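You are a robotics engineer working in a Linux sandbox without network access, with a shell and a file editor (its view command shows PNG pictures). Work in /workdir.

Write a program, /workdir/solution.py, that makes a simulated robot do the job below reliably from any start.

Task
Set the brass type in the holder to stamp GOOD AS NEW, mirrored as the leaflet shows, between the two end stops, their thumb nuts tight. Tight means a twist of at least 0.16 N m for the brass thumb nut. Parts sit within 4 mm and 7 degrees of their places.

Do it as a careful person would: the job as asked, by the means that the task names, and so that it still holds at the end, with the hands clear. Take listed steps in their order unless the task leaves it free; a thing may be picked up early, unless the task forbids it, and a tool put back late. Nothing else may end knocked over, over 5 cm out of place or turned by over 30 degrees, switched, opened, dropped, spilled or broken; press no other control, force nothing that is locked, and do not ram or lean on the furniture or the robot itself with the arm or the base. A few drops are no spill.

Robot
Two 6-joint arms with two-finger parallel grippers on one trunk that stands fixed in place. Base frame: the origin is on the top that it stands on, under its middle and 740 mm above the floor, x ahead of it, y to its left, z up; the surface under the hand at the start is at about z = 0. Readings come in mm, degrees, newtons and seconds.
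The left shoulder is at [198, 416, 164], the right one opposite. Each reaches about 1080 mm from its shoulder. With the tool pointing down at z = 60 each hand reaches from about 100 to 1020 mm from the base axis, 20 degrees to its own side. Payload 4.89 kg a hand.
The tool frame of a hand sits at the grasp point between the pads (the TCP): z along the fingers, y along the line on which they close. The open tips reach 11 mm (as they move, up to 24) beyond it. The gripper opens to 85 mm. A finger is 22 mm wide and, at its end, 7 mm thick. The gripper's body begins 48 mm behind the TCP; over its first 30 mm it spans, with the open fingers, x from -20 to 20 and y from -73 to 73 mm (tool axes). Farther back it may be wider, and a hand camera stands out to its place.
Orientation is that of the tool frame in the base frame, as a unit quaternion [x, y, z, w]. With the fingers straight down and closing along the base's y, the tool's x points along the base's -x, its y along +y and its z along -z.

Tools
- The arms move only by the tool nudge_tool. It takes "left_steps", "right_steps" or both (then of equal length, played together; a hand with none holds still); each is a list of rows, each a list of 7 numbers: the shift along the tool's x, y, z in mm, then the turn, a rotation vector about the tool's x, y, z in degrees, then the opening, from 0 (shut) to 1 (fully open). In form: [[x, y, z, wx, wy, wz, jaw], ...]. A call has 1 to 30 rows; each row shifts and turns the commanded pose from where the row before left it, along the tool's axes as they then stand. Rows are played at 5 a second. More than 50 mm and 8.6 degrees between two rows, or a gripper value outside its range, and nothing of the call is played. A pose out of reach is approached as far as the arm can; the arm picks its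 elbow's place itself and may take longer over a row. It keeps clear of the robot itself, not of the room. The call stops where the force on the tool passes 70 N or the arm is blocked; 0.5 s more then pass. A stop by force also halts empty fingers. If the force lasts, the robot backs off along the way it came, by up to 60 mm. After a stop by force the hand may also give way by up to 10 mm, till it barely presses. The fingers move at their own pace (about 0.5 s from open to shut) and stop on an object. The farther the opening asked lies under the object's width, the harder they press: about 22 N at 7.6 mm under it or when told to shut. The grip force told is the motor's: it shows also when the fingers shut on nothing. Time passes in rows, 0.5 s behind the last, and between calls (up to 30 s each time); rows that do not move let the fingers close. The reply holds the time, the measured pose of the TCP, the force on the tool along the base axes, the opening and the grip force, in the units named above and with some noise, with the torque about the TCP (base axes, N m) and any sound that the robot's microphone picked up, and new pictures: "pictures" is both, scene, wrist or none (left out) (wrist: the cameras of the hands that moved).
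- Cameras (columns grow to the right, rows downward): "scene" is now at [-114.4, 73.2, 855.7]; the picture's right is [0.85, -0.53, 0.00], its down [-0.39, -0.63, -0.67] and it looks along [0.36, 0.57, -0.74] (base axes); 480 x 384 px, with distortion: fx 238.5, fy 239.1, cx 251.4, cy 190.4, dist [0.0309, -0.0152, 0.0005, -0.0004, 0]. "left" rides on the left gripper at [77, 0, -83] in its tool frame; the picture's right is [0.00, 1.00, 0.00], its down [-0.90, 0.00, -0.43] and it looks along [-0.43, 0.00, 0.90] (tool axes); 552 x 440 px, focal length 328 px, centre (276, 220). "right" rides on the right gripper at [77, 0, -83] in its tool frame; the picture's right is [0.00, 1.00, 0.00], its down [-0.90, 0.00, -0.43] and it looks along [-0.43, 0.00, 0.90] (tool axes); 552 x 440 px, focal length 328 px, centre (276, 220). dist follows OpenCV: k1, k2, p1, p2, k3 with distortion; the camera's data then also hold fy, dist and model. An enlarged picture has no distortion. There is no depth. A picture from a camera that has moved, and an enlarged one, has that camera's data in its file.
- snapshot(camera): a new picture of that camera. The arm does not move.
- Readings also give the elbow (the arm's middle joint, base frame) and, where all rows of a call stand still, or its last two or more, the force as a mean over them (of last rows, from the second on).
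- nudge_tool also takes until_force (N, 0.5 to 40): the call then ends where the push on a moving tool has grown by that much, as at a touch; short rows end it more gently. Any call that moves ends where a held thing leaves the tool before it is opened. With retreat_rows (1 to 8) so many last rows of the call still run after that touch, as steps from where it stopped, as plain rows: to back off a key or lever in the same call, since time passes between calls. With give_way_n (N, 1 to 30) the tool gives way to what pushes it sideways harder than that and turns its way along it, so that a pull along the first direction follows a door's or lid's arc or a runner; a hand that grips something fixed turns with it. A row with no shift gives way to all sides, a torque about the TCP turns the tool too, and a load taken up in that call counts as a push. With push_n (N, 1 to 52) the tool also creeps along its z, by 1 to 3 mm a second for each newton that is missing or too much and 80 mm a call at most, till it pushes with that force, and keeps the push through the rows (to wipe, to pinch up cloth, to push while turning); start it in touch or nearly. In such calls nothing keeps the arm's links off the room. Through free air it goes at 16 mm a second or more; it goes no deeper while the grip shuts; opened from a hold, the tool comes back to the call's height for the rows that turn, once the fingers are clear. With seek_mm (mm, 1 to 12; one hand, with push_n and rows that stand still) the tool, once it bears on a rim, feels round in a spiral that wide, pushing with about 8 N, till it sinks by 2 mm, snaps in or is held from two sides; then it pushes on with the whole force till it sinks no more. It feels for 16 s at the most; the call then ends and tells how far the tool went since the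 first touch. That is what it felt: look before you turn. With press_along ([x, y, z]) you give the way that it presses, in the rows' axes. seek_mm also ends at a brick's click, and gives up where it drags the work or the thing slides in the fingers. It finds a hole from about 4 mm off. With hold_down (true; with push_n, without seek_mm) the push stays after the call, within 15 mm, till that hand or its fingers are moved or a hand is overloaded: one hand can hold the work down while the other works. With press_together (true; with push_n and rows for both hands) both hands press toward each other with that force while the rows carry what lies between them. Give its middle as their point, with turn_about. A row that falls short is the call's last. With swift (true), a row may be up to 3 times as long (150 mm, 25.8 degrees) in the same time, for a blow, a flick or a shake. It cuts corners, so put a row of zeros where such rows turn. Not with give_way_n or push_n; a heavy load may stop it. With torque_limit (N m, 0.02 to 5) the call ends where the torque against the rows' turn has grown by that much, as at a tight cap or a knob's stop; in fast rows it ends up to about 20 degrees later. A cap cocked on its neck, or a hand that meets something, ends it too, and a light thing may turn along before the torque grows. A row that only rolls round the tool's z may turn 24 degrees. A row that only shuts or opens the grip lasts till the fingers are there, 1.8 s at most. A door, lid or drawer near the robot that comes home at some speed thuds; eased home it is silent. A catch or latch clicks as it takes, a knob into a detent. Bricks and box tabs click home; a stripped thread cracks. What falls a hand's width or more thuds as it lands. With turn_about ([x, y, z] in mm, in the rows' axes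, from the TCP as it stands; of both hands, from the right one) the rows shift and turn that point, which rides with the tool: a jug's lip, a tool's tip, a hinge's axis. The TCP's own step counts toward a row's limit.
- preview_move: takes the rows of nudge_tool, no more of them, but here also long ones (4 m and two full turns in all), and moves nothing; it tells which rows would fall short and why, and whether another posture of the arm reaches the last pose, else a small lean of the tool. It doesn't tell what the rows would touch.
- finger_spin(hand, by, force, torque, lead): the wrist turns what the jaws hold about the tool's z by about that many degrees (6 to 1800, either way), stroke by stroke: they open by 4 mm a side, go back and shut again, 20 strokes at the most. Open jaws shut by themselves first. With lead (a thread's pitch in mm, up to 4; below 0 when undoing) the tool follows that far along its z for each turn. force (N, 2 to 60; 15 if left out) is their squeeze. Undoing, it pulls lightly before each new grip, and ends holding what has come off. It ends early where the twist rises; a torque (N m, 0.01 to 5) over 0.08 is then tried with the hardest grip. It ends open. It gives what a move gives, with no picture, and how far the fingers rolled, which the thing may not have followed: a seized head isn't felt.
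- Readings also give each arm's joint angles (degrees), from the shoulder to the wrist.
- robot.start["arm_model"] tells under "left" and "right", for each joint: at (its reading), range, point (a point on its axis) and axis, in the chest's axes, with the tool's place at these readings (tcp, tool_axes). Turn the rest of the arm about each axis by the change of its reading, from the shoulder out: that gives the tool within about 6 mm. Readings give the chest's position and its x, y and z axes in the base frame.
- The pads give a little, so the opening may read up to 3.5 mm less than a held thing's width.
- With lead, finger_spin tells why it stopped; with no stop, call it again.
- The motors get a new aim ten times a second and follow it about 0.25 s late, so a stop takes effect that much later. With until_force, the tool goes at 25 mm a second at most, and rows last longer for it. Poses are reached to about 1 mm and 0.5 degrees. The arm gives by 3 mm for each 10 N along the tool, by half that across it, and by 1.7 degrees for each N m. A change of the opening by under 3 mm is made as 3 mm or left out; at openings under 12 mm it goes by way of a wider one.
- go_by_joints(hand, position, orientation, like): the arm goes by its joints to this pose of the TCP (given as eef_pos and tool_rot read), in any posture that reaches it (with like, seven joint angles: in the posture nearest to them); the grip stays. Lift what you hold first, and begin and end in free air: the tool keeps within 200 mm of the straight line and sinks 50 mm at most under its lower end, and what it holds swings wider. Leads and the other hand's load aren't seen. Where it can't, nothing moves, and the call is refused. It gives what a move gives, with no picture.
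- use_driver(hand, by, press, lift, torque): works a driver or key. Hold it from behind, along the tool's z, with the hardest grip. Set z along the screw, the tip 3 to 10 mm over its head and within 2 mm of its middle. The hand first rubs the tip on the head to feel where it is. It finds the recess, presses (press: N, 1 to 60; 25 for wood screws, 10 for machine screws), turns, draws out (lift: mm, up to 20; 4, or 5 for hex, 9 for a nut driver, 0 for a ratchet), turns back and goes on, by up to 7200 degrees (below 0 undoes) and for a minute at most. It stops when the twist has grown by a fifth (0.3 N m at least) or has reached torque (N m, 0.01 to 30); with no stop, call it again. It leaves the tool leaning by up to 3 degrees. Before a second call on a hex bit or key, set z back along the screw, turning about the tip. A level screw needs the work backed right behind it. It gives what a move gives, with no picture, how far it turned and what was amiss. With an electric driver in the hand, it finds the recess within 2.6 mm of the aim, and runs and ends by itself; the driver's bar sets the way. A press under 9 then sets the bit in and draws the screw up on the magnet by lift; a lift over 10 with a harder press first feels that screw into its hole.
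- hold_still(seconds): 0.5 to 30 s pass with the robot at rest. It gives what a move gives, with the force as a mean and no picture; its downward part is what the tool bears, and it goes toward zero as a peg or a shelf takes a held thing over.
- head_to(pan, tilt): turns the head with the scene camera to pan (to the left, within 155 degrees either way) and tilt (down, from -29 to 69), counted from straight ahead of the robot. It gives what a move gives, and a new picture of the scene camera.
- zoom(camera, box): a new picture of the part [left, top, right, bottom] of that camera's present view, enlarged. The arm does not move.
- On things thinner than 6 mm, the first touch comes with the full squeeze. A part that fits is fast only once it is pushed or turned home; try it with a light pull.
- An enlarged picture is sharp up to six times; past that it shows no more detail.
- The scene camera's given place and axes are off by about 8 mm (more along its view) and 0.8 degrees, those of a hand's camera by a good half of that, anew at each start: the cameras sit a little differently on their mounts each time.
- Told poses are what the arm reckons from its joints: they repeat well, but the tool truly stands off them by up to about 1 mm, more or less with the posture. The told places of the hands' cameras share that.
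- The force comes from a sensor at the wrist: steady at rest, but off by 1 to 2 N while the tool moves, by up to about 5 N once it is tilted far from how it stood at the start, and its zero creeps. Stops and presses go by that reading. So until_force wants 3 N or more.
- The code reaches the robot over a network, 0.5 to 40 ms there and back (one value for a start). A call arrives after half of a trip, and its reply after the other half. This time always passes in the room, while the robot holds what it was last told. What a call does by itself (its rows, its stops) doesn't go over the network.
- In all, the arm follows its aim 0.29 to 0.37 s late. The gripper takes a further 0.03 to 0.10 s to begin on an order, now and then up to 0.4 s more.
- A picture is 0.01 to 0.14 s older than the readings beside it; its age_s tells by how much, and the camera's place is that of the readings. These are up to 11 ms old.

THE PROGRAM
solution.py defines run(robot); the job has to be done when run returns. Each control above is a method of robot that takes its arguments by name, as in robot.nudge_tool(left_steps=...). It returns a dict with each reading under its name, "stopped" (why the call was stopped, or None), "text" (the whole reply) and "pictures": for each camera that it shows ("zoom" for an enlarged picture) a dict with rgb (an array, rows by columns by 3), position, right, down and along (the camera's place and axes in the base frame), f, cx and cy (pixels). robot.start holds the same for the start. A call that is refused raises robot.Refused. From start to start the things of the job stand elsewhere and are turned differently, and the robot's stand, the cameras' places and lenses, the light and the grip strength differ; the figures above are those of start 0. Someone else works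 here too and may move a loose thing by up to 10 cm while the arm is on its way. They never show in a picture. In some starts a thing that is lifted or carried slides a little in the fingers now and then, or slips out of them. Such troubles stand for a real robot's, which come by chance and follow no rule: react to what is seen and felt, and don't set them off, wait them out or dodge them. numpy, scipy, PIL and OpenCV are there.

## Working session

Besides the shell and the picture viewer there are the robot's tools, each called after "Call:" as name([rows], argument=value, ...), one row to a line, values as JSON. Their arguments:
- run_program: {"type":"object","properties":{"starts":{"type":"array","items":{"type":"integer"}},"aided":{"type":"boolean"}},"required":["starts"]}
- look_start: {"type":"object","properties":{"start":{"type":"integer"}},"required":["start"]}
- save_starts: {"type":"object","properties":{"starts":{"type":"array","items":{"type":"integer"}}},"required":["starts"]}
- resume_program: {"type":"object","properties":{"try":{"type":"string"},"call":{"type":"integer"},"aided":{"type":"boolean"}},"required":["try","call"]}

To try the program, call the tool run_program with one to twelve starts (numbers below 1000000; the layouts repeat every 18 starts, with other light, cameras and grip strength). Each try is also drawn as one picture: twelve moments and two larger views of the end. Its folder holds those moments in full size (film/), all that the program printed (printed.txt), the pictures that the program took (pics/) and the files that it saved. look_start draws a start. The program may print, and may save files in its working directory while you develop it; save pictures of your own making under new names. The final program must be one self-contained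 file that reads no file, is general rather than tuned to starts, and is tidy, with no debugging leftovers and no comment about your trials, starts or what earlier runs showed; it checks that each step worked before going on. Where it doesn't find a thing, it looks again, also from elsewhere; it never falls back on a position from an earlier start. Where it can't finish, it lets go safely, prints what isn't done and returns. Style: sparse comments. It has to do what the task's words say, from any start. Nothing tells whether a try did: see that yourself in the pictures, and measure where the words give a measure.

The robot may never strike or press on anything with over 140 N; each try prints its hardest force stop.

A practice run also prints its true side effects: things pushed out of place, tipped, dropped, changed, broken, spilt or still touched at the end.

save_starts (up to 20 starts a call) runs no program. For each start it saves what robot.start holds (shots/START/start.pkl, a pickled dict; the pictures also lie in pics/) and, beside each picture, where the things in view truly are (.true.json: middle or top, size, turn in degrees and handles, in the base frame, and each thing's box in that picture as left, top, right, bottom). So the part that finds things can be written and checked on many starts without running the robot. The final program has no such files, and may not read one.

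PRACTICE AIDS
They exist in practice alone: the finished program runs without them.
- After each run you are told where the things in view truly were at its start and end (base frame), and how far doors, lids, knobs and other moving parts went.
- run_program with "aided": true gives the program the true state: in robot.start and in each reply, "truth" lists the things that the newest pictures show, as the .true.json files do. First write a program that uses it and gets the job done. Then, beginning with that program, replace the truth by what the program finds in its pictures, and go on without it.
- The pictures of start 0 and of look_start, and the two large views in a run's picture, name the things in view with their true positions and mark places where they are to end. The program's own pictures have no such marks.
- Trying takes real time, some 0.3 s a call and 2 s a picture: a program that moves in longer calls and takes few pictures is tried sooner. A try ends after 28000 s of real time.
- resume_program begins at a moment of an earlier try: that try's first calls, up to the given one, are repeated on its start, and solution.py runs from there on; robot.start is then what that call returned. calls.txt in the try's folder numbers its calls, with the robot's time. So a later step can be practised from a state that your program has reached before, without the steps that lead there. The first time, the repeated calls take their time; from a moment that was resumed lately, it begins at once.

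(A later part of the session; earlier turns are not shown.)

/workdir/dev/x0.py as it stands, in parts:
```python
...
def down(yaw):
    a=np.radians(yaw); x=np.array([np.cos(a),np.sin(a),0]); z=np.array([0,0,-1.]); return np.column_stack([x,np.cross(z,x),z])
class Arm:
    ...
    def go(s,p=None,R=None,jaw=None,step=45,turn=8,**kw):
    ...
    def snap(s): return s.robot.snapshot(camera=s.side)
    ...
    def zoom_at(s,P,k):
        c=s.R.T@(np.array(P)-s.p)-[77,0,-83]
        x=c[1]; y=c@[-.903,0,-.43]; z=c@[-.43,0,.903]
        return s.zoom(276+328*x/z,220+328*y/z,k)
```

View /workdir/dev/m1.png

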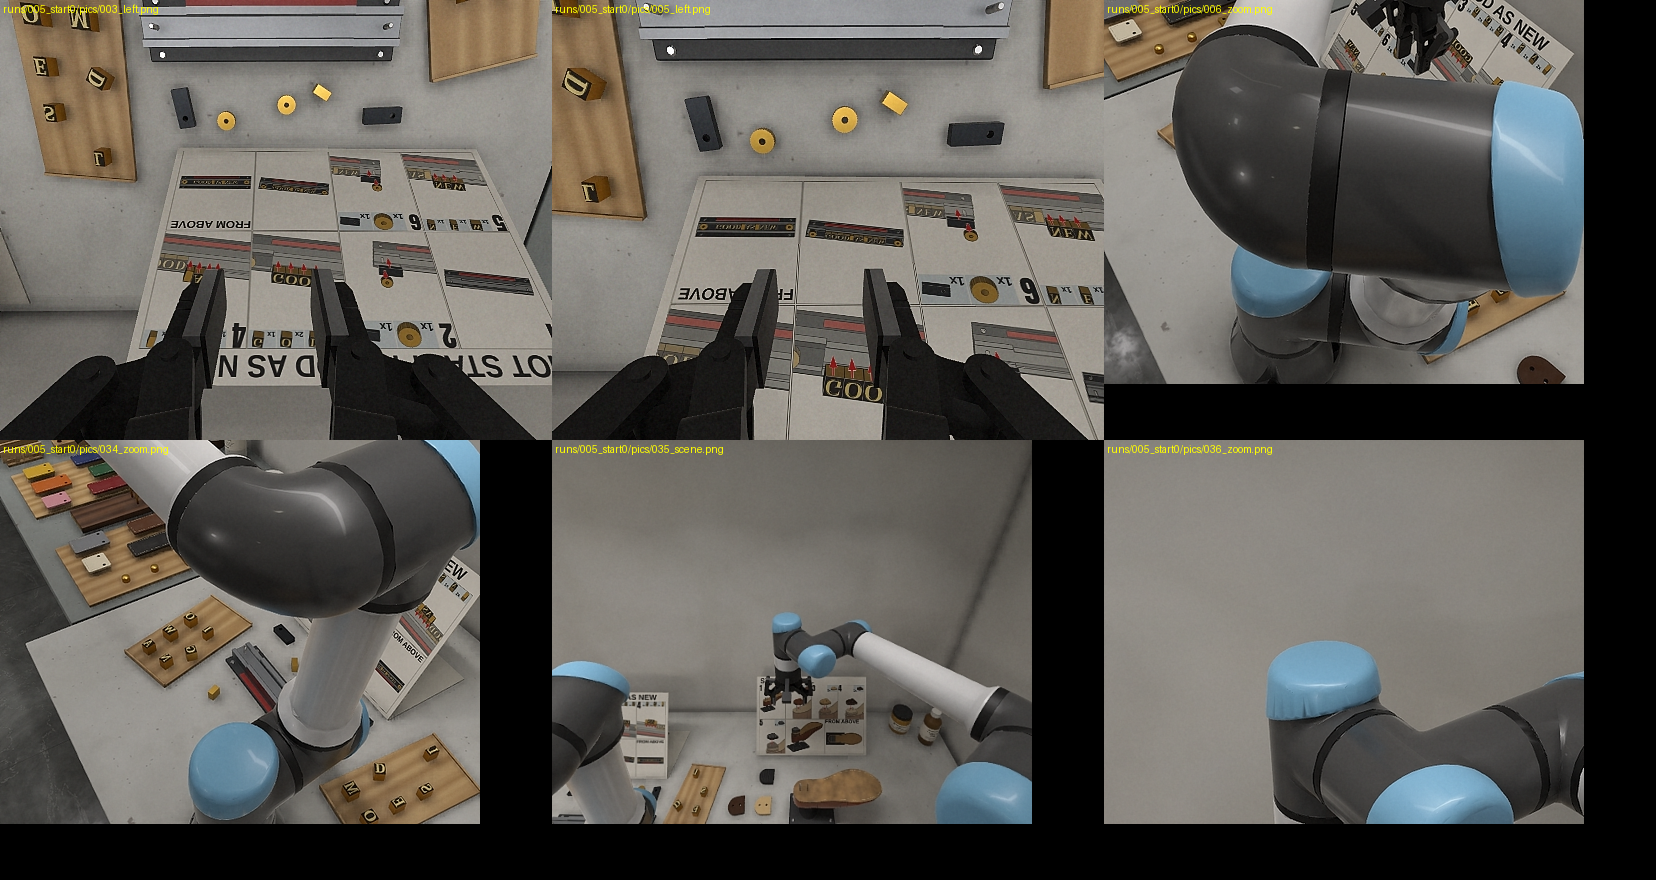

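```bash
cd /workdir; cat >> dev/x0.py <<'E'
def tilt(yaw,t):
    return down(yaw)@Rot.from_euler('y',t,degrees=True).as_matrix()
CAMP=np.array([77,0,-83.]); ALONG=np.array([-.43,0,.903])
def aim(P,R,d,up=10):
    a=np.radians(25.46-up); v=np.array([-np.sin(a),0,np.cos(a)])
    return np.array(P,float)-R@(CAMP+d*v)
VIEWS=[]
def keep(A,r,tag=''):
    for k,p in r['pictures'].items(): VIEWS.append(dict(p,tag=tag,side=A.side,p=A.p.copy(),R=A.R.copy(),w=A.w,q=A.q,truth=r.get('truth')))
def dump(): pickle.dump(VIEWS,open('views.pkl','wb'))
E
cat dev/x0.py > solution.py; cat >> solution.py <<'E'
def run(robot):
    L=Arm(robot,'left'); R=Arm(robot,'right')
    L.go([380,100,300])
    for P in ([285,-25,25],[285,225,25]):
        for yaw,t in ((180,0),(90,0),(45,-10),(135,25),(180,30),(225,25),(270,0),(180,-25),(90,30)):
            Rk=tilt(yaw,t); p=aim(P,Rk,190)
            if p[2]<75: p=aim(P,Rk,215)
            L.go(p,Rk); keep(L,L.snap(),'full'); keep(L,L.zoom_at(P,2.5),'end')
    for yaw in (180,135,90,225):
        P=[285,100,25]; Rk=tilt(yaw,0); L.go(aim(P,Rk,300),Rk); keep(L,L.snap(),'all')
    for P in ([432,1,11],[433,73,11]):
        for yaw,t in ((180,-10),(135,10),(225,10)):
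            Rk=tilt(yaw,t); L.go(aim(P,Rk,170),Rk); keep(L,L.zoom_at(P,3),'part')
    L.go([380,100,300],down(180))
    dump()
E
```

```text
(no output)
```

Call:
run_program(starts=[5])

```text
start 5: the program ran to its end; ended at 75 s after 76 calls; force stops 0; side effects: none; picture: runs/006_start5/film.png
truly, at the start (base frame, mm): letter g type middle [324.0, 355.0, 20.0], turned -92.0 degrees; letter o type middle [281.0, -210.0, 20.0], turned -88.0 degrees; letter o type middle [374.0, 392.0, 20.0], turned -88.0 degrees; letter d type middle [333.0, -153.0, 20.0], turned -88.0 degrees; blank type space middle [124.0, 250.0, 10.0], turned -112.0 degrees; letter a type middle [257.0, 397.0, 20.0], turned 107.0 degrees; letter s type middle [389.0, -205.0, 20.0], turned -88.0 degrees; blank type space middle [148.0, -160.0, 10.0], turned 100.0 degrees; letter n type middle [268.0, 334.0, 20.0], turned -88.0 degrees; letter e type middle [335.0, -207.0, 20.0], turned -88.0 degrees; letter w type middle [320.0, 390.0, 20.0], turned -88.0 degrees; black end stop middle [432.0, 1.0, 6.0], turned -120.0 degrees; black end stop middle [450.0, 200.0, 6.0], turned 105.0 degrees; brass thumb nut middle [433.0, 73.0, 6.0], turned -87.0 degrees; brass thumb nut middle [396.0, 183.0, 6.0], turned -50.0 degrees; leaflet middle [596.0, 126.0, 133.0], turned -88.0 degrees
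truly, at the end (base frame, mm): letter g type middle [324.0, 355.0, 20.0], turned -92.0 degrees; letter o type middle [281.0, -210.0, 20.0], turned -88.0 degrees; letter o type middle [374.0, 392.0, 20.0], turned -88.0 degrees; letter d type middle [333.0, -153.0, 20.0], turned -88.0 degrees; blank type space middle [124.0, 250.0, 10.0], turned -112.0 degrees; letter a type middle [257.0, 397.0, 20.0], turned 107.0 degrees; letter s type middle [389.0, -205.0, 20.0], turned -88.0 degrees; blank type space middle [148.0, -160.0, 10.0], turned 100.0 degrees; letter n type middle [268.0, 334.0, 20.0], turned -88.0 degrees; letter e type middle [335.0, -207.0, 20.0], turned -88.0 degrees; letter w type middle [320.0, 390.0, 20.0], turned -88.0 degrees; black end stop middle [432.0, 1.0, 6.0], turned -120.0 degrees; black end stop middle [450.0, 200.0, 6.0], turned 105.0 degrees; brass thumb nut middle [433.0, 73.0, 6.0], turned -87.0 degrees; brass thumb nut middle [396.0, 183.0, 6.0], turned -50.0 degrees; leaflet middle [596.0, 126.0, 133.0], turned -88.0 degrees
103.0, 75.8, 32.1] stop None t 39.1 real 0.9
left go [285.  251.4 125.1] -> [284.7 252.5 126.3] rot err [ 0.16 -0.   -0.  ] w 85.2 F [0.1 0.  0. ] q [8.1, -29.6, 0.0, 144.6, 115.2, 90.0, 98.1] stop None t 41.2 real 0.9
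left go [266.6 225.  126.9] -> [266.  225.6 127.2] rot err [0.39 0.04 0.15] w 85.2 F [ 0.4 -0.3  0.7] q [23.9, -37.7, 0.0, 157.3, 142.8, 99.5, 21.7] stop None t 44.3 real 1.4
left go [285.  152.1  98.5] -> [284.2 152.3  98.7] rot err [-0.05  0.08  0.49] w 85.2 F [-1.6  0.9  0.3] q [42.7, 3.8, 0.0, 124.6, 107.0, 111.7, -43.7] stop None t 47.6 real 1.4
left go [282.  100.  231.1] -> [281.8 101.7 231.9] rot err [0.   0.23 0.23] w 85.2 F [-0.1  0.2 -0.4] q [34.8, -15.6, 0.0, 120.3, 104.5, 89.9, 34.7] stop None t 50.7 real 1.3
left go [282.9 102.1 231.1] -> [282.6 103.8 231.7] rot err [0.09 0.21 0.28] w 85.2 F [ 0.  -0.1 -0.4] q [34.5, -15.8, 0.0, 120.4, 104.4, 89.9, -10.7] stop None t 52.6 real 0.8
left go [285.  103.  231.1] -> [284.6 104.1 231.4] rot err [ 0.41 -0.24  0.49] w 85.2 F [-0.1  0.  -0.2] q [34.1, -15.7, 0.0, 120.4, 104.5, 89.7, -56.3] stop None t 54.4 real 1.0
left go [282.9  97.9 231.1] -> [282.5  99.7 231.7] rot err [0.17 0.19 0.33] w 85.2 F [ 0.4 -0.1  0.3] q [35.0, -15.5, 0.0, 120.3, 105.0, 89.8, 79.6] stop None t 58.5 real 1.8
left go [449.2   1.   96.1] -> [447.6   0.9  96.9] rot err [0.02 0.24 0.23] w 85.2 F [ 0.2 -0.1  0.3] q [36.1, 17.1, 0.0, 112.3, 137.3, 95.6, 35.5] stop None t 60.4 real 1.0
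left go [464.  -31.   85.1] -> [462.7 -31.   85.7] rot err [0.32 0.16 0.49] w 85.2 F [-0.3  0.7 -0.2] q [36.0, 27.6, 0.0, 93.0, 110.6, 91.3, -9.4] stop None t 62.4 real 1.0
left go [464.   33.   85.1] -> [463.   32.6  85.4] rot err [0.1  0.23 0.17] w 85.2 F [ 0.2 -0.4 -0.4] q [25.6, 18.3, 0.0, 109.0, 123.9, 80.3, 70.2] stop None t 65.5 real 1.5
left go [450.2  73.   96.1] -> [449.7  73.2  96.8] rot err [0.02 0.02 0.23] w 85.2 F [ 0.1 -0.5  0. ] q [29.1, 11.0, 0.0, 120.8, 140.6, 94.8, 28.5] stop None t 67.6 real 1.0
left go [465.   41.   85.1] -> [463.9  40.6  85.1] rot err [-0.04  0.18  0.46] w 85.2 F [-0.3  0.6  0. ] q [30.3, 21.7, 0.0, 102.1, 114.0, 92.5, -14.9] stop None t 69.6 real 1.1
left go [465.  105.   85.1] -> [464.1 104.7  85.3] rot err [-0.19 -0.01  0.25] w 85.2 F [ 0.2  0.  -0.3] q [18.4, 13.3, 0.0, 115.6, 124.2, 81.2, 62.8] stop None t 72.7 real 1.3
left go [380. 100. 300.] -> [379.8 100.7 300.2] rot err [ 0.34 -0.   -0.  ] w 85.2 F [ 0.3 -0.1 -0.4] q [27.6, -8.0, 0.0, 104.2, 96.4, 89.8, 27.6] stop None t 74.6 real 0.9
```

```bash
cd /workdir; cut -c1-95 runs/006_start5/printed.txt | head -14; cat > dev/v.py <<'E'
import pickle,numpy as np,cv2
from PIL import Image,ImageDraw
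def load(run): return pickle.load(open(f'/workdir/runs/{run}/views.pkl','rb'))
def sheet(ims,out,cols=3,labels=None,scale=1):
    ims=[cv2.resize(i,None,fx=scale,fy=scale,interpolation=cv2.INTER_AREA if scale<1 else cv2.INTER_CUBIC) if scale!=1 else i for i in ims]
    w=max(i.shape[1] for i in ims);h=max(i.shape[0] for i in ims);rows=(len(ims)+cols-1)//cols
    M=Image.new('RGB',(w*cols,h*rows))
    for k,i in enumerate(ims):
        if i.ndim==2: i=np.dstack([i]*3)
        im=Image.fromarray(np.ascontiguousarray(i).astype(np.uint8)); ImageDraw.Draw(im).text((3,3),str(labels[k] if labels else k),fill=(255,255,0)); M.paste(im,((k%cols)*w,(k//cols)*h))
    M.save(out)
E
cd dev; python3 -c "
from v import *
V=load('006_start5'); idx=[1,3,5,7,9,15,17,40,43]
sheet([np.uint8(255*(V[i]['rgb']/255)**0.7) for i in idx],'m1.png',3,idx)"
```

```text
left go [380. 100. 300.] -> [379.4 100.2 299.5] rot err [-0.23 -0.11  0.  ] w 85.2 F [0.1 0.2 0
left go [311.4 -25.  125.1] -> [310.9 -24.6 124.9] rot err [-0.23  0.   -0.  ] w 85.2 F [0.1 0.
left go [285.  -51.4 125.1] -> [284.5 -50.6 124.8] rot err [-0.16  0.   -0.16] w 85.2 F [ 0.2  
left go [278.9 -31.1 128.2] -> [279.  -30.4 128.7] rot err [-0.08  0.03  0.17] w 85.2 F [ 0.2  
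left go [331.8 -71.8 104.6] -> [331.9 -70.7 105.1] rot err [ 0.16 -0.09  0.18] w 85.2 F [-1.6  
left go [357.9 -25.   98.5] -> [357.3 -24.9  98.8] rot err [0.05 0.02 0.25] w 85.2 F [-0.9  0.6
left go [331.8  21.8 104.6] -> [331.3  22.5 104.8] rot err [-0.17  0.35  0.25] w 85.2 F [ 0.  -
left go [285.    1.4 125.1] -> [284.5   1.9 125.7] rot err [ 0.08 -0.08 -0.  ] w 85.2 F [0.8 0.
left go [266.6 -25.  126.9] -> [266.2 -24.4 127.2] rot err [0.19 0.18 0.31] w 85.2 F [ 0.5 -0.6
left go [285.  -97.9  98.5] -> [284.3 -97.9  99.2] rot err [0.23 0.08 0.06] w 85.2 F [-1.5  0.9
left go [311.4 225.  125.1] -> [311.5 225.8 125.6] rot err [ 0.34 -0.   -0.  ] w 85.2 F [-0.2 -
left go [285.  198.6 125.1] -> [284.6 199.1 125.3] rot err [0.   0.16 0.08] w 85.2 F [ 0.6  0.3
left go [278.9 218.9 128.2] -> [279.7 219.7 128.2] rot err [ 0.02 -0.19  0.26] w 85.2 F [ 0.5 -
left go [331.8 178.2 104.6] -> [330.7 179.  104.9] rot err [ 0.05 -0.02  0.2 ] w 85.2 F [-1.4  
```

View /workdir/dev/m1.png

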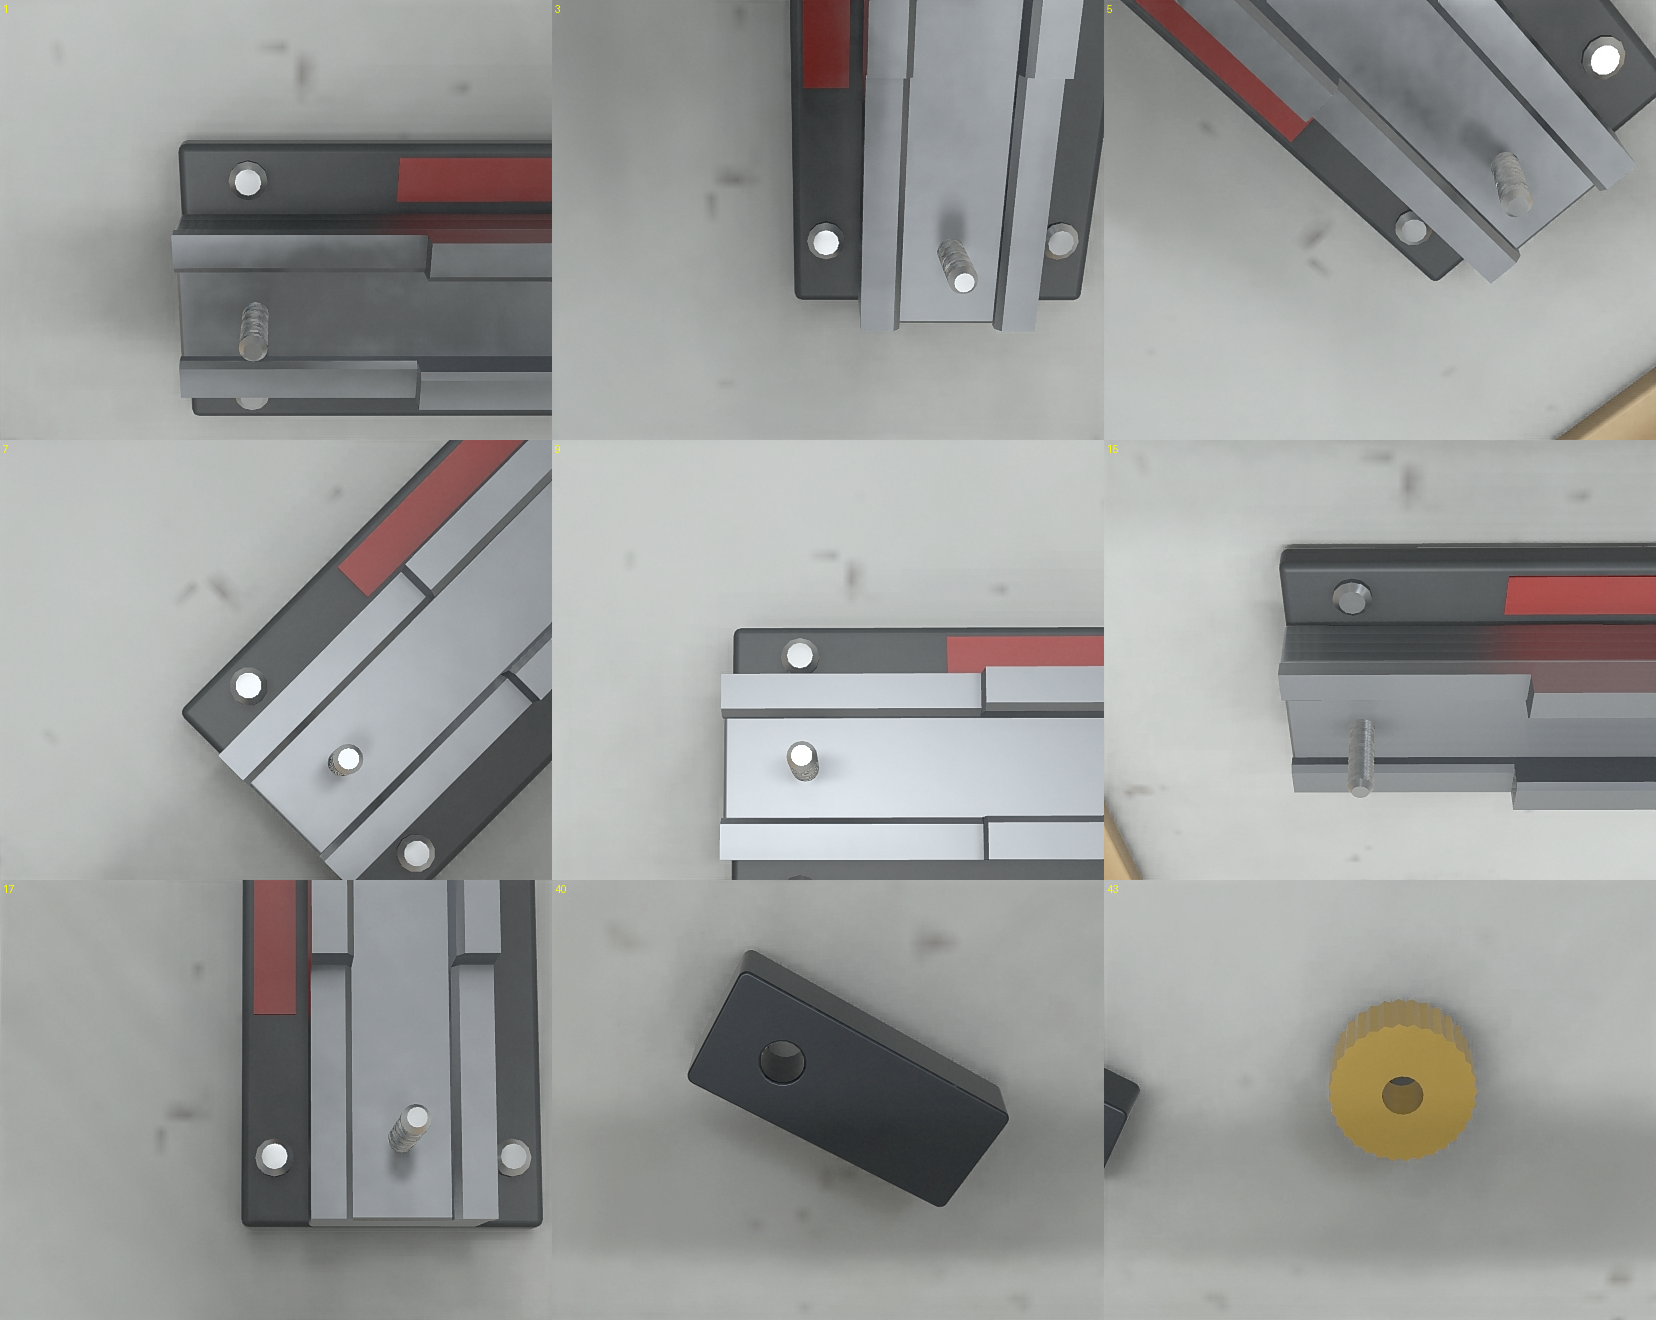

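```bash
cd /workdir/dev; python3 - <<'E'
import json,glob,collections
S=collections.defaultdict(set)
for f in glob.glob('../shots/*/pics/000_scene.true.json'):
    for t in json.load(open(f))['things']: S[t['name']].add((tuple(t['size']),t['tilt'],tuple(t['foot_top_z'])))
for k,v in S.items():
    if 'type' in k or 'stop' in k or 'nut' in k or 'leaf' in k: print(k,v)
E
cat > ba0.py <<'E'
from v import *
from scipy.optimize import least_squares
from scipy.spatial.transform import Rotation as Rot
V=load('006_start5')
obs={'nb':{1:(248,182),3:(274,242),5:(308,230),7:(248,245),9:(248,215),15:(248,159),17:(274,276)},
'fb':{3:(510,242),5:(501,59),7:(417,413),17:(515,276)},
'stud':{1:(253,345),3:(412,282),5:(413,202),7:(348,319),9:(249,314),15:(256,351),17:(416,237)},
'ro':{1:(399,158),3:(251,87),5:(190,141),7:(339,129),9:(395,197),15:(405,137),17:(253,134)},
'ri':{1:(397,201),3:(297,88),5:(208,120),7:(367,156),15:(401,174),17:(296,134)},
'nlo':{1:(172,235),3:(308,330),5:(389,282),7:(219,314),9:(169,234),15:(175,234),17:(309,340)},
'flo':{1:(181,397),3:(483,331),5:(528,167),9:(168,419),15:(190,351),17:(497,339)},
'nho':{1:(431,243),3:(314,77),9:(434,227),15:(428,253),17:(312,73)},
'fho':{1:(420,409),3:(522,78),9:(436,419),15:(414,369),17:(501,73)},
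'nhi':{1:(430,277),9:(434,262),15:(427,277),17:(348,73)},
'fhi':{1:(421,377),9:(436,382),15:(416,344),17:(465,73)},
'floor_n':{7:(251,341),9:(175,278),17:(353,338)},
'floor_f':{3:(441,322),9:(175,377),7:(326,415),5:(490,186)},
}
def proj(v,c,P):
    R=np.column_stack([v['right'],v['down'],v['along']]); p=v['position']+R@c[:3]; R=R@Rot.from_rotvec(np.radians(c[3:6])).as_matrix()
    q=(P-p)@R; return np.array([v['cx'],v['cy']])+v['f']*(1+(c[6] if len(c)>6 else 0))*q[...,:2]/q[...,2:]-0.5
if __name__=='__main__':
    K=list(obs)
    def res(x):
        return np.concatenate([proj(V[i],x[:6],x[6+3*k:9+3*k])-uv for k,n in enumerate(K) for i,uv in obs[n].items()])
    s=least_squares(res,np.r_[np.zeros(6),np.tile([280,-40,20],len(K))],loss='soft_l1')
    print(s.x[:6].round(2),np.std(s.fun))
    for k,n in enumerate(K): print(n,s.x[6+3*k:9+3*k].round(1))
    print(V[0]['f'],V[1]['f'],V[1]['cx'],V[1]['cy'])
E
python3 ba0.py
```

```text
letter g type {((19.0, 21.0, 23.0), 0, (8.0, 31.0))}
letter o type {((20.0, 21.0, 23.0), 0, (8.0, 31.0))}
letter d type {((18.0, 21.0, 23.0), 0, (8.0, 31.0))}
blank type space {((12.0, 21.0, 19.0), 0, (8.0, 27.0)), ((12.0, 21.0, 19.0), 90, (0.0, 21.0)), ((12.0, 21.0, 19.0), 90, (0.0, 12.0)), ((12.0, 21.0, 19.0), 0, (0.0, 19.0))}
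letter s type {((14.0, 21.0, 23.0), 0, (8.0, 31.0))}
letter n type {((16.0, 21.0, 23.0), 0, (8.0, 31.0))}
letter e type {((15.0, 21.0, 23.0), 0, (8.0, 31.0))}
letter w type {((24.0, 21.0, 23.0), 0, (8.0, 31.0))}
black end stop {((50.0, 21.0, 11.0), 0, (0.0, 11.0))}
brass thumb nut {((23.0, 22.0, 11.0), 0, (0.0, 11.0))}
leaflet {((420.0, 193.0, 265.0), 0, (0.0, 265.0))}
letter l type {((13.0, 21.0, 23.0), 0, (8.0, 31.0))}
letter a type {((17.0, 21.0, 23.0), 0, (8.0, 31.0))}
type board {((128.0, 236.0, 12.0), 0, (0.0, 12.0))}
letter i type {((12.0, 21.0, 23.0), 0, (8.0, 31.0))}
[-1.38 -7.16 40.7  -0.18 -0.64  0.39] 1.4511336384037905
nb [281.  -32.5  11.8]
fb [327.4 -32.8  12.3]
stud [304.2 -31.2  38.5]
ro [277.5  -3.7  10.3]
ri [285.4  -3.8  11.2]
nlo [287.6 -45.9  24.5]
flo [320.4 -46.3  24.9]
nho [2.881e+02 1.000e-01 2.970e+01]
fho [ 3.211e+02 -2.000e-01  2.970e+01]
nhi [2.944e+02 2.000e-01 2.960e+01]
fhi [3.149e+02 3.000e-01 2.830e+01]
floor_n [295.1 -45.4  21.7]
floor_f [313.1 -45.2  23.1]
327.5 818.7 281.0 362.5
```

```bash
cd /workdir/dev; cat > t1.py <<'E'
from ba0 import *
K=list(obs)
for i in (1,3,5,7,9,15,17):
    v=V[i]; R=np.column_stack([v['right'],v['down'],v['along']]); print(i,v['R'].T@(v['position']-v['p']),(v['R'].T@R).round(3).tolist(),v['f'],v['cx'],v['cy'])
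for nf in (6,7):
    def res(x):
        return np.concatenate([proj(V[i],x[:nf],x[nf+3*k:nf+3+3*k])-uv for k,n in enumerate(K) for i,uv in obs[n].items()])
    s=least_squares(res,np.r_[np.zeros(nf),np.tile([280,-40,20],len(K))],loss='soft_l1')
    print(s.x[:nf].round(3),np.std(s.fun))
    J=s.jac; print(np.sqrt(np.diag(np.linalg.inv(J.T@J)))[:nf+3].round(2))
    r=s.fun.reshape(-1,2);j=0
    for k,n in enumerate(K):
        print(n,s.x[nf+3*k:nf+3+3*k].round(1),r[j:j+len(obs[n])].round(0).astype(int).tolist()); j+=len(obs[n])
E
python3 t1.py
```

```text
1 [ 77.           1.12799229 -81.99614402] [[-0.001, -0.903, -0.43], [1.0, -0.0, -0.002], [0.002, -0.43, 0.903]] 818.7 281.0 362.5
3 [ 77.4013412   -0.24822817 -82.3013412 ] [[-0.001, -0.903, -0.43], [1.0, -0.001, -0.001], [0.001, -0.43, 0.903]] 818.7 276.0 362.5
5 [ 77.60837205  -0.74882508 -82.4867859 ] [[-0.001, -0.903, -0.431], [1.0, -0.001, -0.0], [-0.0, -0.431, 0.903]] 817.9 277.2 364.9
7 [ 77.31047273   0.23097333 -81.852657  ] [[-0.001, -0.903, -0.43], [1.0, -0.001, 0.0], [-0.001, -0.43, 0.903]] 817.9 279.7 362.4
9 [ 76.54116624   0.9913255  -81.89723527] [[-0.0, -0.903, -0.431], [1.0, 0.0, -0.0], [0.0, -0.431, 0.903]] 817.9 277.2 362.4
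15 [ 77.58425203   0.81257639 -82.16010928] [[-0.0, -0.903, -0.43], [1.0, 0.0, -0.001], [0.001, -0.43, 0.903]] 817.9 279.7 364.9
17 [ 77.41257479  -0.31944884 -81.58903858] [[-0.001, -0.902, -0.431], [1.0, -0.002, 0.0], [-0.001, -0.431, 0.902]] 817.9 272.3 364.9
[-1.378 -7.163 40.697 -0.177 -0.64   0.393] 1.4511336384037905
[ 0.6   2.2  11.77  0.23  0.23  0.44  0.29  0.72  1.03]
nb [281.  -32.5  11.8] [[0, -2], [0, -1], [1, 0], [0, 0], [0, -1], [0, 1], [0, 1]]
fb [327.4 -32.8  12.3] [[1, 0], [-1, 0], [0, 1], [0, 0]]
stud [304.2 -31.2  38.5] [[0, 5], [0, -1], [0, 3], [-1, 0], [0, 1], [1, 0], [0, 1]]
ro [277.5  -3.7  10.3] [[0, 0], [2, 0], [-2, 0], [-1, -1], [0, 0], [0, 0], [2, 1]]
ri [285.4  -3.8  11.2] [[0, -1], [-1, 0], [8, -7], [0, 0], [-1, 1], [-1, 0]]
nlo [287.6 -45.9  24.5] [[-1, -1], [1, -1], [-3, 0], [-1, 2], [1, 0], [-1, 0], [2, -1]]
flo [320.4 -46.3  24.9] [[0, -1], [-1, 0], [3, -1], [-1, -1], [1, 1], [0, 0]]
nho [2.881e+02 1.000e-01 2.970e+01] [[1, 0], [2, 1], [-1, -1], [2, 0], [0, 1]]
fho [ 3.211e+02 -2.000e-01  2.970e+01] [[-1, 0], [0, -1], [0, 0], [-4, 0], [0, 0]]
nhi [2.944e+02 2.000e-01 2.960e+01] [[0, 0], [0, 0], [0, 0], [-1, 0]]
fhi [3.149e+02 3.000e-01 2.830e+01] [[1, 0], [1, 1], [-1, 1], [-2, 1]]
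floor_n [295.1 -45.4  21.7] [[0, 2], [0, 0], [-1, -1]]
floor_f [313.1 -45.2  23.1] [[2, 0], [0, 0], [-4, -3], [1, 0]]
[-1.4040e+00 -6.9950e+00  3.9426e+01 -1.3600e-01 -6.2500e-01  3.7500e-01
  7.0000e-03] 1.4506854434653902
[ 0.61  2.28 12.56  0.26  0.24  0.44  0.02  0.29  0.72  1.03]
nb [281.  -32.5  11.8] [[0, -2], [0, -1], [1, 0], [0, 0], [0, -1], [0, 1], [0, 1]]
fb [327.5 -32.9  12.3] [[1, 0], [-1, 0], [0, 1], [0, 0]]
stud [304.3 -31.2  38.5] [[0, 5], [0, -1], [0, 3], [-1, 0], [0, 1], [1, 0], [0, 1]]
ro [277.5  -3.7  10.2] [[0, 0], [2, 0], [-2, 0], [-1, -1], [0, 0], [0, 0], [2, 1]]
ri [285.4  -3.8  11.1] [[0, -1], [-1, 0], [8, -7], [0, 0], [-1, 1], [-1, 0]]
nlo [287.6 -46.   24.5] [[-1, -1], [1, -1], [-3, 0], [-1, 2], [1, 0], [-1, 0], [2, -1]]
flo [320.5 -46.3  24.9] [[0, -1], [-1, 0], [3, -1], [-1, -1], [1, 1], [0, 0]]
nho [2.882e+02 2.000e-01 2.980e+01] [[1, 0], [2, 1], [-1, -1], [3, 0], [0, 1]]
fho [ 3.212e+02 -1.000e-01  2.960e+01] [[-1, 0], [0, -1], [1, 0], [-4, 0], [0, 0]]
nhi [2.944e+02 2.000e-01 2.960e+01] [[0, 0], [0, 0], [0, 0], [-1, 0]]
fhi [314.9   0.4  28.3] [[2, 0], [1, 1], [-1, 1], [-2, 1]]
floor_n [295.2 -45.4  21.7] [[0, 2], [0, 0], [-1, -1]]
floor_f [313.2 -45.2  23.1] [[2, 0], [0, 0], [-4, -3], [1, 0]]
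```

```bash
cd /workdir/dev; cat > geo.py <<'E'
from v import *
from scipy.optimize import least_squares
from scipy.spatial.transform import Rotation as Rot
from scipy import ndimage as ndi
V=[v for v in load('006_start5') if v['tag']!='part']
G0=dict(Lp=160,Wp=37,hp=5,rx0=-34,rx1=-24,Lr=107,bx=29.5,by=143,hb=7,rb=3.2,wo=21,wi=13,wc=11.4,hf=20,hl=23,hh=29,Lh=102,Lb=160,sy=141,hs=40,rs=2.2,hr=5)
def seg(a,b,n): 
    t=(np.arange(n)+.5)/n; a=np.array(a,float);b=np.array(b,float); return a+t[:,None]*(b-a),np.tile((b-a)/np.linalg.norm(b-a),(n,1))
def circ(c,r,n):
    a=np.arange(n)*2*np.pi/n; return np.array(c)+r*np.c_[np.cos(a),np.sin(a),0*a],np.c_[-np.sin(a),np.cos(a),0*a]
def model(g):
    g=type('G',(),g); E=[]
    E.append(('red',)+seg([g.rx0,-g.Lr+2,g.hr],[g.rx0,g.Lr-2,g.hr],30)); E.append(('red',)+seg([g.rx1,-g.Lr+2,g.hr],[g.rx1,g.Lr-2,g.hr],30))
    for s in (-1,1):
        E.append(('red',)+seg([g.rx0+1,s*g.Lr,g.hr],[g.rx1-1,s*g.Lr,g.hr],5))
        E.append(('stud',)+circ([0,s*g.sy,g.hs],g.rs,10))
        E.append(('hi',)+seg([s*g.wo,-g.Lh+2,g.hh],[s*g.wo,g.Lh-2,g.hh],30))
        E.append(('hi',)+seg([s*g.wi,-g.Lh+2,g.hh],[s*g.wi,g.Lh-2,g.hh],30))
        E.append(('floor',)+seg([s*g.wc,-g.Lb+2,g.hf],[s*g.wc,g.Lb-2,g.hf],40))
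        for t in (-1,1):
            E.append(('bolt',)+circ([t*g.bx,s*g.by,g.hb],g.rb,10))
            E.append(('lo',)+seg([t*g.wo,s*(g.Lh+5),g.hl],[t*g.wo,s*(g.Lb-2),g.hl],10))
            E.append(('lo',)+seg([t*g.wi,s*(g.Lh+5),g.hl],[t*g.wi,s*(g.Lb-2),g.hl],10))
            E.append(('lo',)+seg([t*(g.wi+1),s*g.Lb,g.hl],[t*(g.wo-1),s*g.Lb,g.hl],4))
            E.append(('hi',)+seg([t*(g.wi+1),s*g.Lh,g.hh],[t*(g.wo-1),s*g.Lh,g.hh],4))
    return np.concatenate([[e[0]]*len(e[1]) for e in E]),np.vstack([e[1] for e in E]),np.vstack([e[2] for e in E])
def cam(v,c):
    R=np.column_stack([v['right'],v['down'],v['along']]); return v['position']+R@c[:3],R@Rot.from_rotvec(np.radians(c[3:6])).as_matrix()
def proj(v,c,P):
    p,R=cam(v,c); q=(P-p)@R; return np.array([v['cx'],v['cy']])+v['f']*q[...,:2]/q[...,2:]-0.5
def world(h,P): return P@Rot.from_euler('z',h[2],degrees=True).as_matrix().T+[h[0],h[1],0]
def visible(g,C,P):
    ok=np.ones(len(P),bool)
    for t in np.linspace(0.3,40,60):
        d=C-P; Q=P+d/d[:,2:]*t; ax,ay,z=abs(Q[:,0]),abs(Q[:,1]),Q[:,2]
        top=np.where(ax<g['wc'],g['hf'],np.where(ay<g['Lh'],g['hh'],g['hl'])-np.clip(g['wi']-ax,0,9))
        ok&=~((ax<g['wo'])&(ay<g['Lb'])&(z<top))
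    return ok
E
cat > t2.py <<'E'
from geo import *
import ba0
# far-end points fix the scale: find bright bolt tops automatically in the wide views
out=[]
for i in (0,18,36,38):
    v=V[i]; im=cv2.resize(v['rgb'],None,fx=1.5,fy=1.5,interpolation=cv2.INTER_CUBIC)
    k,P,T=model(G0); uv=proj(v,np.zeros(6),world([304,104,0],P))*1.5
    for u in uv: 
        if abs(u).max()<3000: cv2.circle(im,(int(u[0]),int(u[1])),1,(0,255,0),-1)
    out.append(im)
sheet(out,'m1.png',2)
E
python3 t2.py
```

```text
(no output)
```

View /workdir/dev/m1.png

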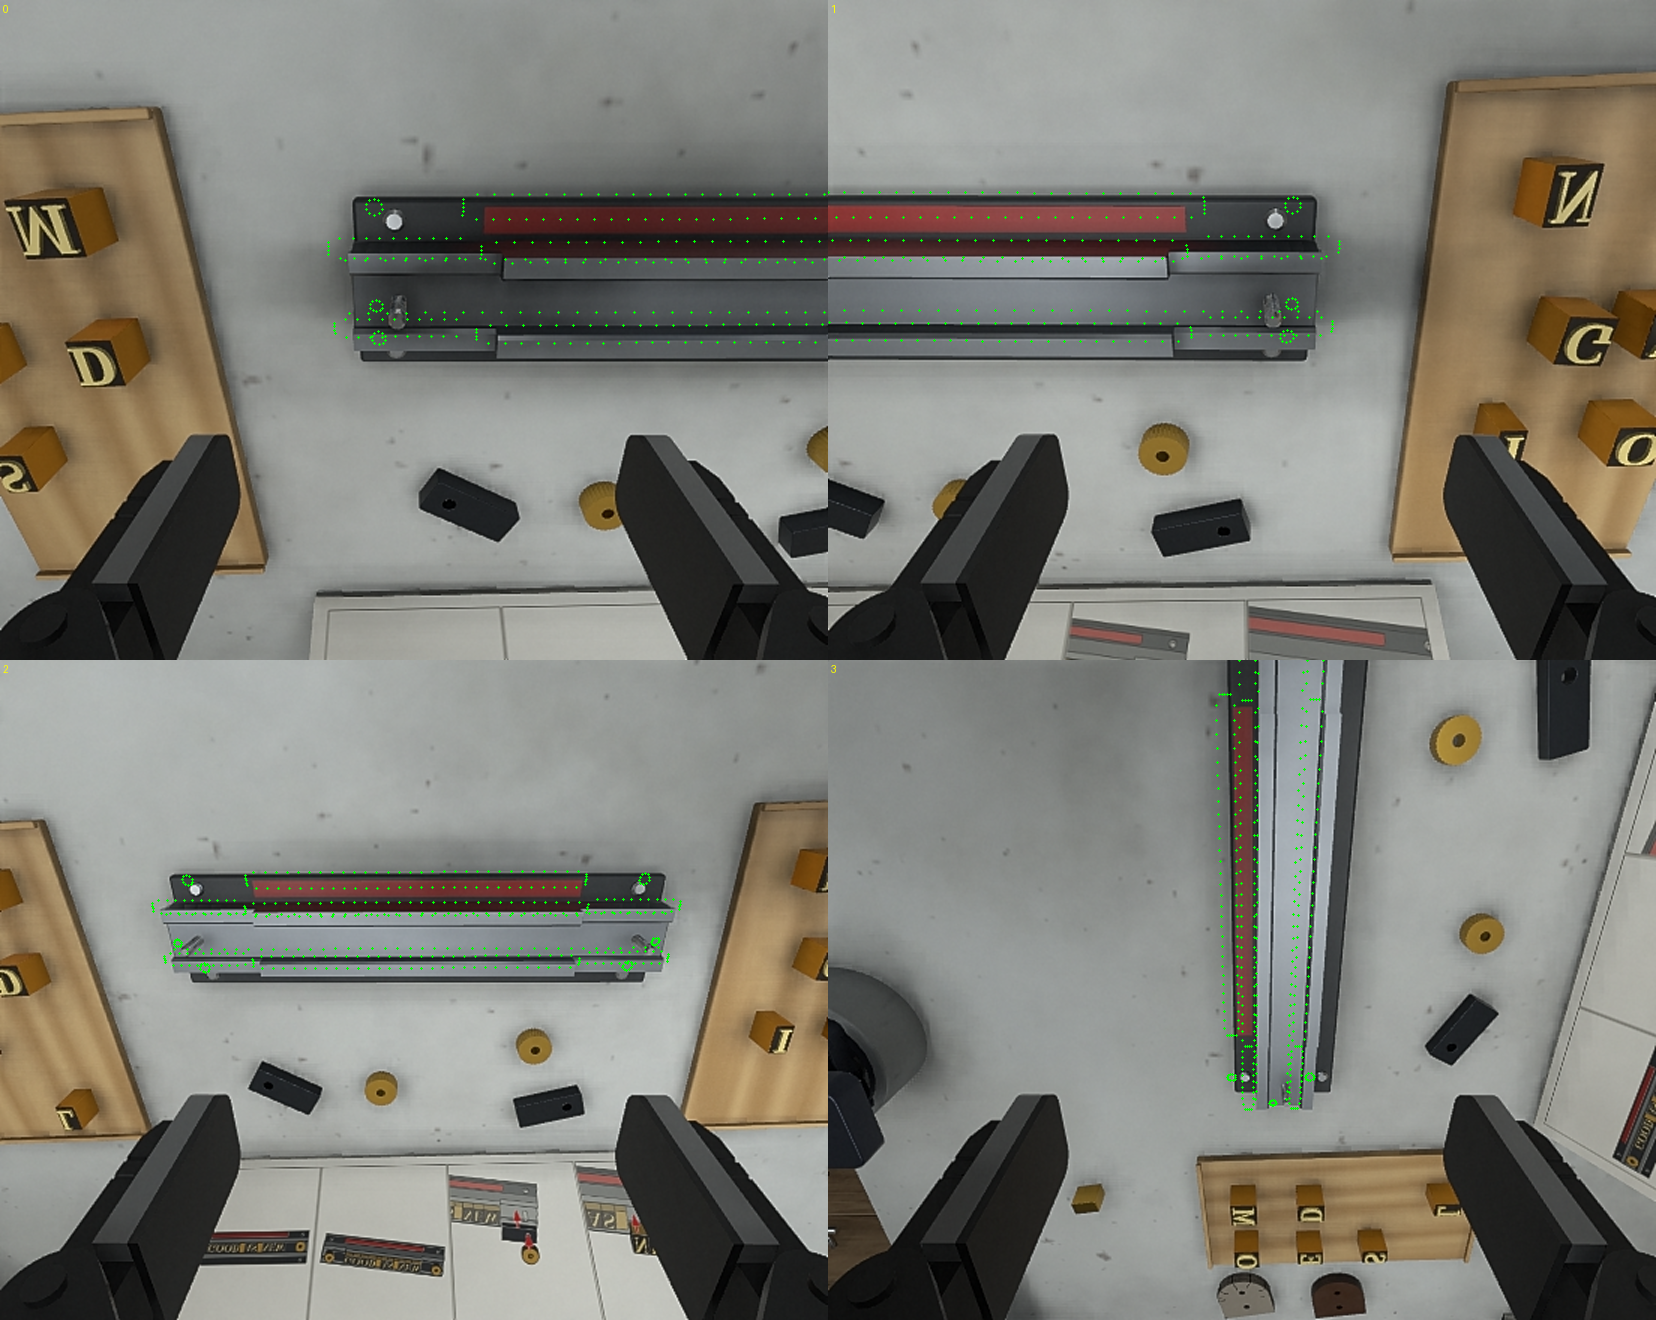

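```bash
cd /workdir/dev; cat > t3.py <<'E'
from geo import *
import ba0
K=[k for k in G0 if k not in('Lp','Wp','hp')]
def named(g):
    g=type('G',(),g)
    return dict(nb=[-g.bx,-g.by,g.hb],fb=[g.bx,-g.by,g.hb],stud=[0,-g.sy,g.hs],ro=[g.rx0,-g.Lr,g.hr],ri=[g.rx1,-g.Lr,g.hr],nlo=[-g.wo,-g.Lb,g.hl],flo=[g.wo,-g.Lb,g.hl],nho=[-g.wo,-g.Lh,g.hh],fho=[g.wo,-g.Lh,g.hh],nhi=[-g.wi,-g.Lh,g.hh],fhi=[g.wi,-g.Lh,g.hh],floor_n=[-g.wc,-g.Lb,g.hf],floor_f=[g.wc,-g.Lb,g.hf],nb2=[-g.bx,g.by,g.hb],ro2=[g.rx0,g.Lr,g.hr])
obs=dict(ba0.obs); obs['nb'].update({0:(394/1.5,221/1.5),36:(196/1.5,229/1.5),38:(417/1.5,418/1.5)}); obs['nb2']={18:(447/1.5,220/1.5),36:(640/1.5,228/1.5)}; obs['ro2']={18:(357/1.5,206/1.5),36:(582/1.5,219/1.5)}
def unp(x): return x[:6],x[6:9],dict(G0,**dict(zip(K,x[9:9+len(K)])))
x0=np.r_[np.zeros(6),306,104,0,[G0[k] for k in K]]
def res(x):
    c,h,g=unp(x); N=named(g)
    return np.r_[np.concatenate([proj(V[i],c,world(h,np.array(N[n])))-uv for n in obs for i,uv in obs[n].items()]),(x-x0)*.01]
x=least_squares(res,x0,loss='soft_l1').x
c,h,g=unp(x); print(c.round(2),h.round(2),{k:round(float(v),1) for k,v in g.items()})
poses={}
for i,v in enumerate(V): v['pi']=poses.setdefault(tuple(v['p']),len(poses))
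x=np.r_[x,np.zeros(3*len(poses))]
def chan(v,red):
    a=v['rgb'].astype(np.float32)
    return ndi.gaussian_filter((a[...,0]-a[...,1]) if red else np.log(a.mean(2)+10)*60,0.7)
for v in V: v['ch']=[chan(v,0),chan(v,1)]
for rad in (4,3,2,2,1.5):
    c,h,g=unp(x); kinds,P,T=model(g); M=[]
    for v in V:
        d=x[9+len(K):].reshape(-1,3)[v['pi']]
        p,R=cam(v,c); C=(p+d-[h[0],h[1],0])@Rot.from_euler('z',h[2],degrees=True).as_matrix()
        W=world(h,P)-d; uv=proj(v,c,W); t=proj(v,c,world(h,P+T*.1)-d)-uv; t/=np.linalg.norm(t,axis=1)[:,None]; n=t@[[0,1],[-1,0]]
        ok=visible(g,C,P)&(uv[:,0]>8)&(uv[:,0]<544)&(uv[:,1]>8)&(uv[:,1]<(432 if v['f']>400 else 280))&((W-p)@R[:,2]>50)
        idx=np.nonzero(ok)[0]; r=rad*(1 if v['f']>400 else .6); s=np.arange(-r-.5,r+.51,.25)
        Q=uv[idx,None]+s[None,:,None]*n[idx,None]
        pr=[ndi.map_coordinates(ch,[Q[...,1],Q[...,0]],order=3) for ch in v['ch']]; pr=np.where((kinds[idx]=='red')[:,None],pr[1],pr[0])
        gr=abs(pr[:,4:]-pr[:,:-4]); j=gr.argmax(1); good=(j>0)&(j<gr.shape[1]-1)&(gr.max(1)>2.5)
        M.append((v,idx[good],(uv[idx]+s[j+2,None]*n[idx])[good],n[idx][good]))
    def res(x):
        c,h,g=unp(x); W=world(h,model(g)[1]); D=x[9+len(K):].reshape(-1,3)
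        return np.r_[np.concatenate([((proj(v,c,W[i]-D[v['pi']])-m)*n).sum(1) for v,i,m,n in M]),D.ravel()*2]
    s=least_squares(res,x,loss='soft_l1',f_scale=.5,max_nfev=8); x=s.x
    c,h,g=unp(x); print(len(s.fun),np.median(abs(s.fun)).round(2),c.round(2),h.round(2),{k:round(float(v),2) for k,v in g.items()})
print(x[9+len(K):].reshape(-1,3).round(2).tolist())
out=[]
for i in (1,5,9,15):
    v=V[i]; im=cv2.resize(v['rgb'],None,fx=1.5,fy=1.5,interpolation=cv2.INTER_CUBIC)
    k,P,T=model(g); uv=(proj(v,c,world(h,P)-x[9+len(K):].reshape(-1,3)[v['pi']])+.5)*1.5
    for u in uv: 
        if abs(u).max()<3000: cv2.circle(im,(int(u[0]),int(u[1])),1,(0,255,0),-1)
    out.append(im[150:660])
sheet(out,'m1.png',2)
E
time python3 t3.py
```

```text
[-2.29 -1.59  8.95 -0.21 -0.35 -0.1 ] [ 3.0885e+02  1.0058e+02 -9.0000e-02] {'Lp': 160.0, 'Wp': 37.0, 'hp': 5.0, 'rx0': -33.0, 'rx1': -23.2, 'Lr': 100.1, 'bx': 28.2, 'by': 135.0, 'hb': 9.6, 'rb': 3.2, 'wo': 20.0, 'wi': 12.4, 'wc': 10.9, 'hf': 20.8, 'hl': 24.9, 'hh': 30.8, 'Lh': 95.2, 'Lb': 151.1, 'sy': 133.2, 'hs': 41.6, 'rs': 2.2, 'hr': 7.7}
6638 0.15 [-2.87 -1.49  9.18 -0.15 -0.13 -0.04] [ 3.0877e+02  1.0071e+02 -7.0000e-02] {'Lp': 160.0, 'Wp': 37.0, 'hp': 5.0, 'rx0': -33.15, 'rx1': -22.96, 'Lr': 100.07, 'bx': 28.06, 'by': 135.03, 'hb': 9.85, 'rb': 3.03, 'wo': 20.12, 'wi': 12.45, 'wc': 11.04, 'hf': 20.91, 'hl': 24.91, 'hh': 30.91, 'Lh': 95.34, 'Lb': 151.41, 'sy': 133.31, 'hs': 42.06, 'rs': 2.04, 'hr': 7.4}
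6685 0.13 [-2.96 -1.46  8.84 -0.16 -0.12 -0.02] [ 3.0877e+02  1.0070e+02 -8.0000e-02] {'Lp': 160.0, 'Wp': 37.0, 'hp': 5.0, 'rx0': -33.18, 'rx1': -22.98, 'Lr': 100.07, 'bx': 28.06, 'by': 135.08, 'hb': 9.95, 'rb': 3.01, 'wo': 20.14, 'wi': 12.48, 'wc': 11.05, 'hf': 21.08, 'hl': 25.06, 'hh': 31.1, 'Lh': 95.34, 'Lb': 151.47, 'sy': 133.37, 'hs': 42.22, 'rs': 2.04, 'hr': 7.56}
6750 0.14 [-2.96 -1.48  8.97 -0.16 -0.11 -0.03] [ 3.0875e+02  1.0070e+02 -7.0000e-02] {'Lp': 160.0, 'Wp': 37.0, 'hp': 5.0, 'rx0': -33.16, 'rx1': -22.96, 'Lr': 100.1, 'bx': 28.02, 'by': 135.07, 'hb': 9.93, 'rb': 3.0, 'wo': 20.12, 'wi': 12.47, 'wc': 11.05, 'hf': 21.09, 'hl': 25.08, 'hh': 31.1, 'Lh': 95.36, 'Lb': 151.45, 'sy': 133.36, 'hs': 42.19, 'rs': 2.04, 'hr': 7.57}
6742 0.11 [-2.95 -1.48  8.99 -0.16 -0.12 -0.02] [ 3.0874e+02  1.0070e+02 -8.0000e-02] {'Lp': 160.0, 'Wp': 37.0, 'hp': 5.0, 'rx0': -33.15, 'rx1': -22.96, 'Lr': 100.1, 'bx': 28.02, 'by': 135.07, 'hb': 9.93, 'rb': 3.0, 'wo': 20.12, 'wi': 12.47, 'wc': 11.04, 'hf': 21.09, 'hl': 25.08, 'hh': 31.1, 'Lh': 95.37, 'Lb': 151.45, 'sy': 133.36, 'hs': 42.18, 'rs': 2.03, 'hr': 7.57}
6752 0.14 [-2.96 -1.46  9.02 -0.15 -0.11 -0.03] [ 3.0874e+02  1.0070e+02 -7.0000e-02] {'Lp': 160.0, 'Wp': 37.0, 'hp': 5.0, 'rx0': -33.15, 'rx1': -22.95, 'Lr': 100.1, 'bx': 28.02, 'by': 135.06, 'hb': 9.92, 'rb': 3.0, 'wo': 20.12, 'wi': 12.47, 'wc': 11.04, 'hf': 21.08, 'hl': 25.07, 'hh': 31.08, 'Lh': 95.37, 'Lb': 151.44, 'sy': 133.36, 'hs': 42.14, 'rs': 2.03, 'hr': 7.56}
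[[-0.03, 0.02, 0.03], [0.0, 0.13, 0.12], [-0.16, -0.0, -0.1], [0.04, -0.05, -0.07], [-0.1, -0.08, 0.15], [0.02, -0.14, 0.04], [-0.27, 0.0, 0.26], [-0.04, 0.05, 0.16], [-0.32, -0.13, 0.05], [0.04, 0.03, -0.11], [0.07, 0.15, 0.09], [0.04, 0.0, 0.16], [0.01, -0.1, 0.04], [0.01, -0.05, -0.14], [0.12, -0.05, -0.1], [0.12, 0.14, -0.11], [0.08, 0.05, -0.1], [-0.02, 0.02, 0.2], [0.15, 0.11, -0.04], [0.07, 0.25, -0.2], [0.14, -0.11, -0.03], [-0.17, -0.21, -0.36]]
real	0m22.942s
user	0m27.129s
sys	0m0.600s
```

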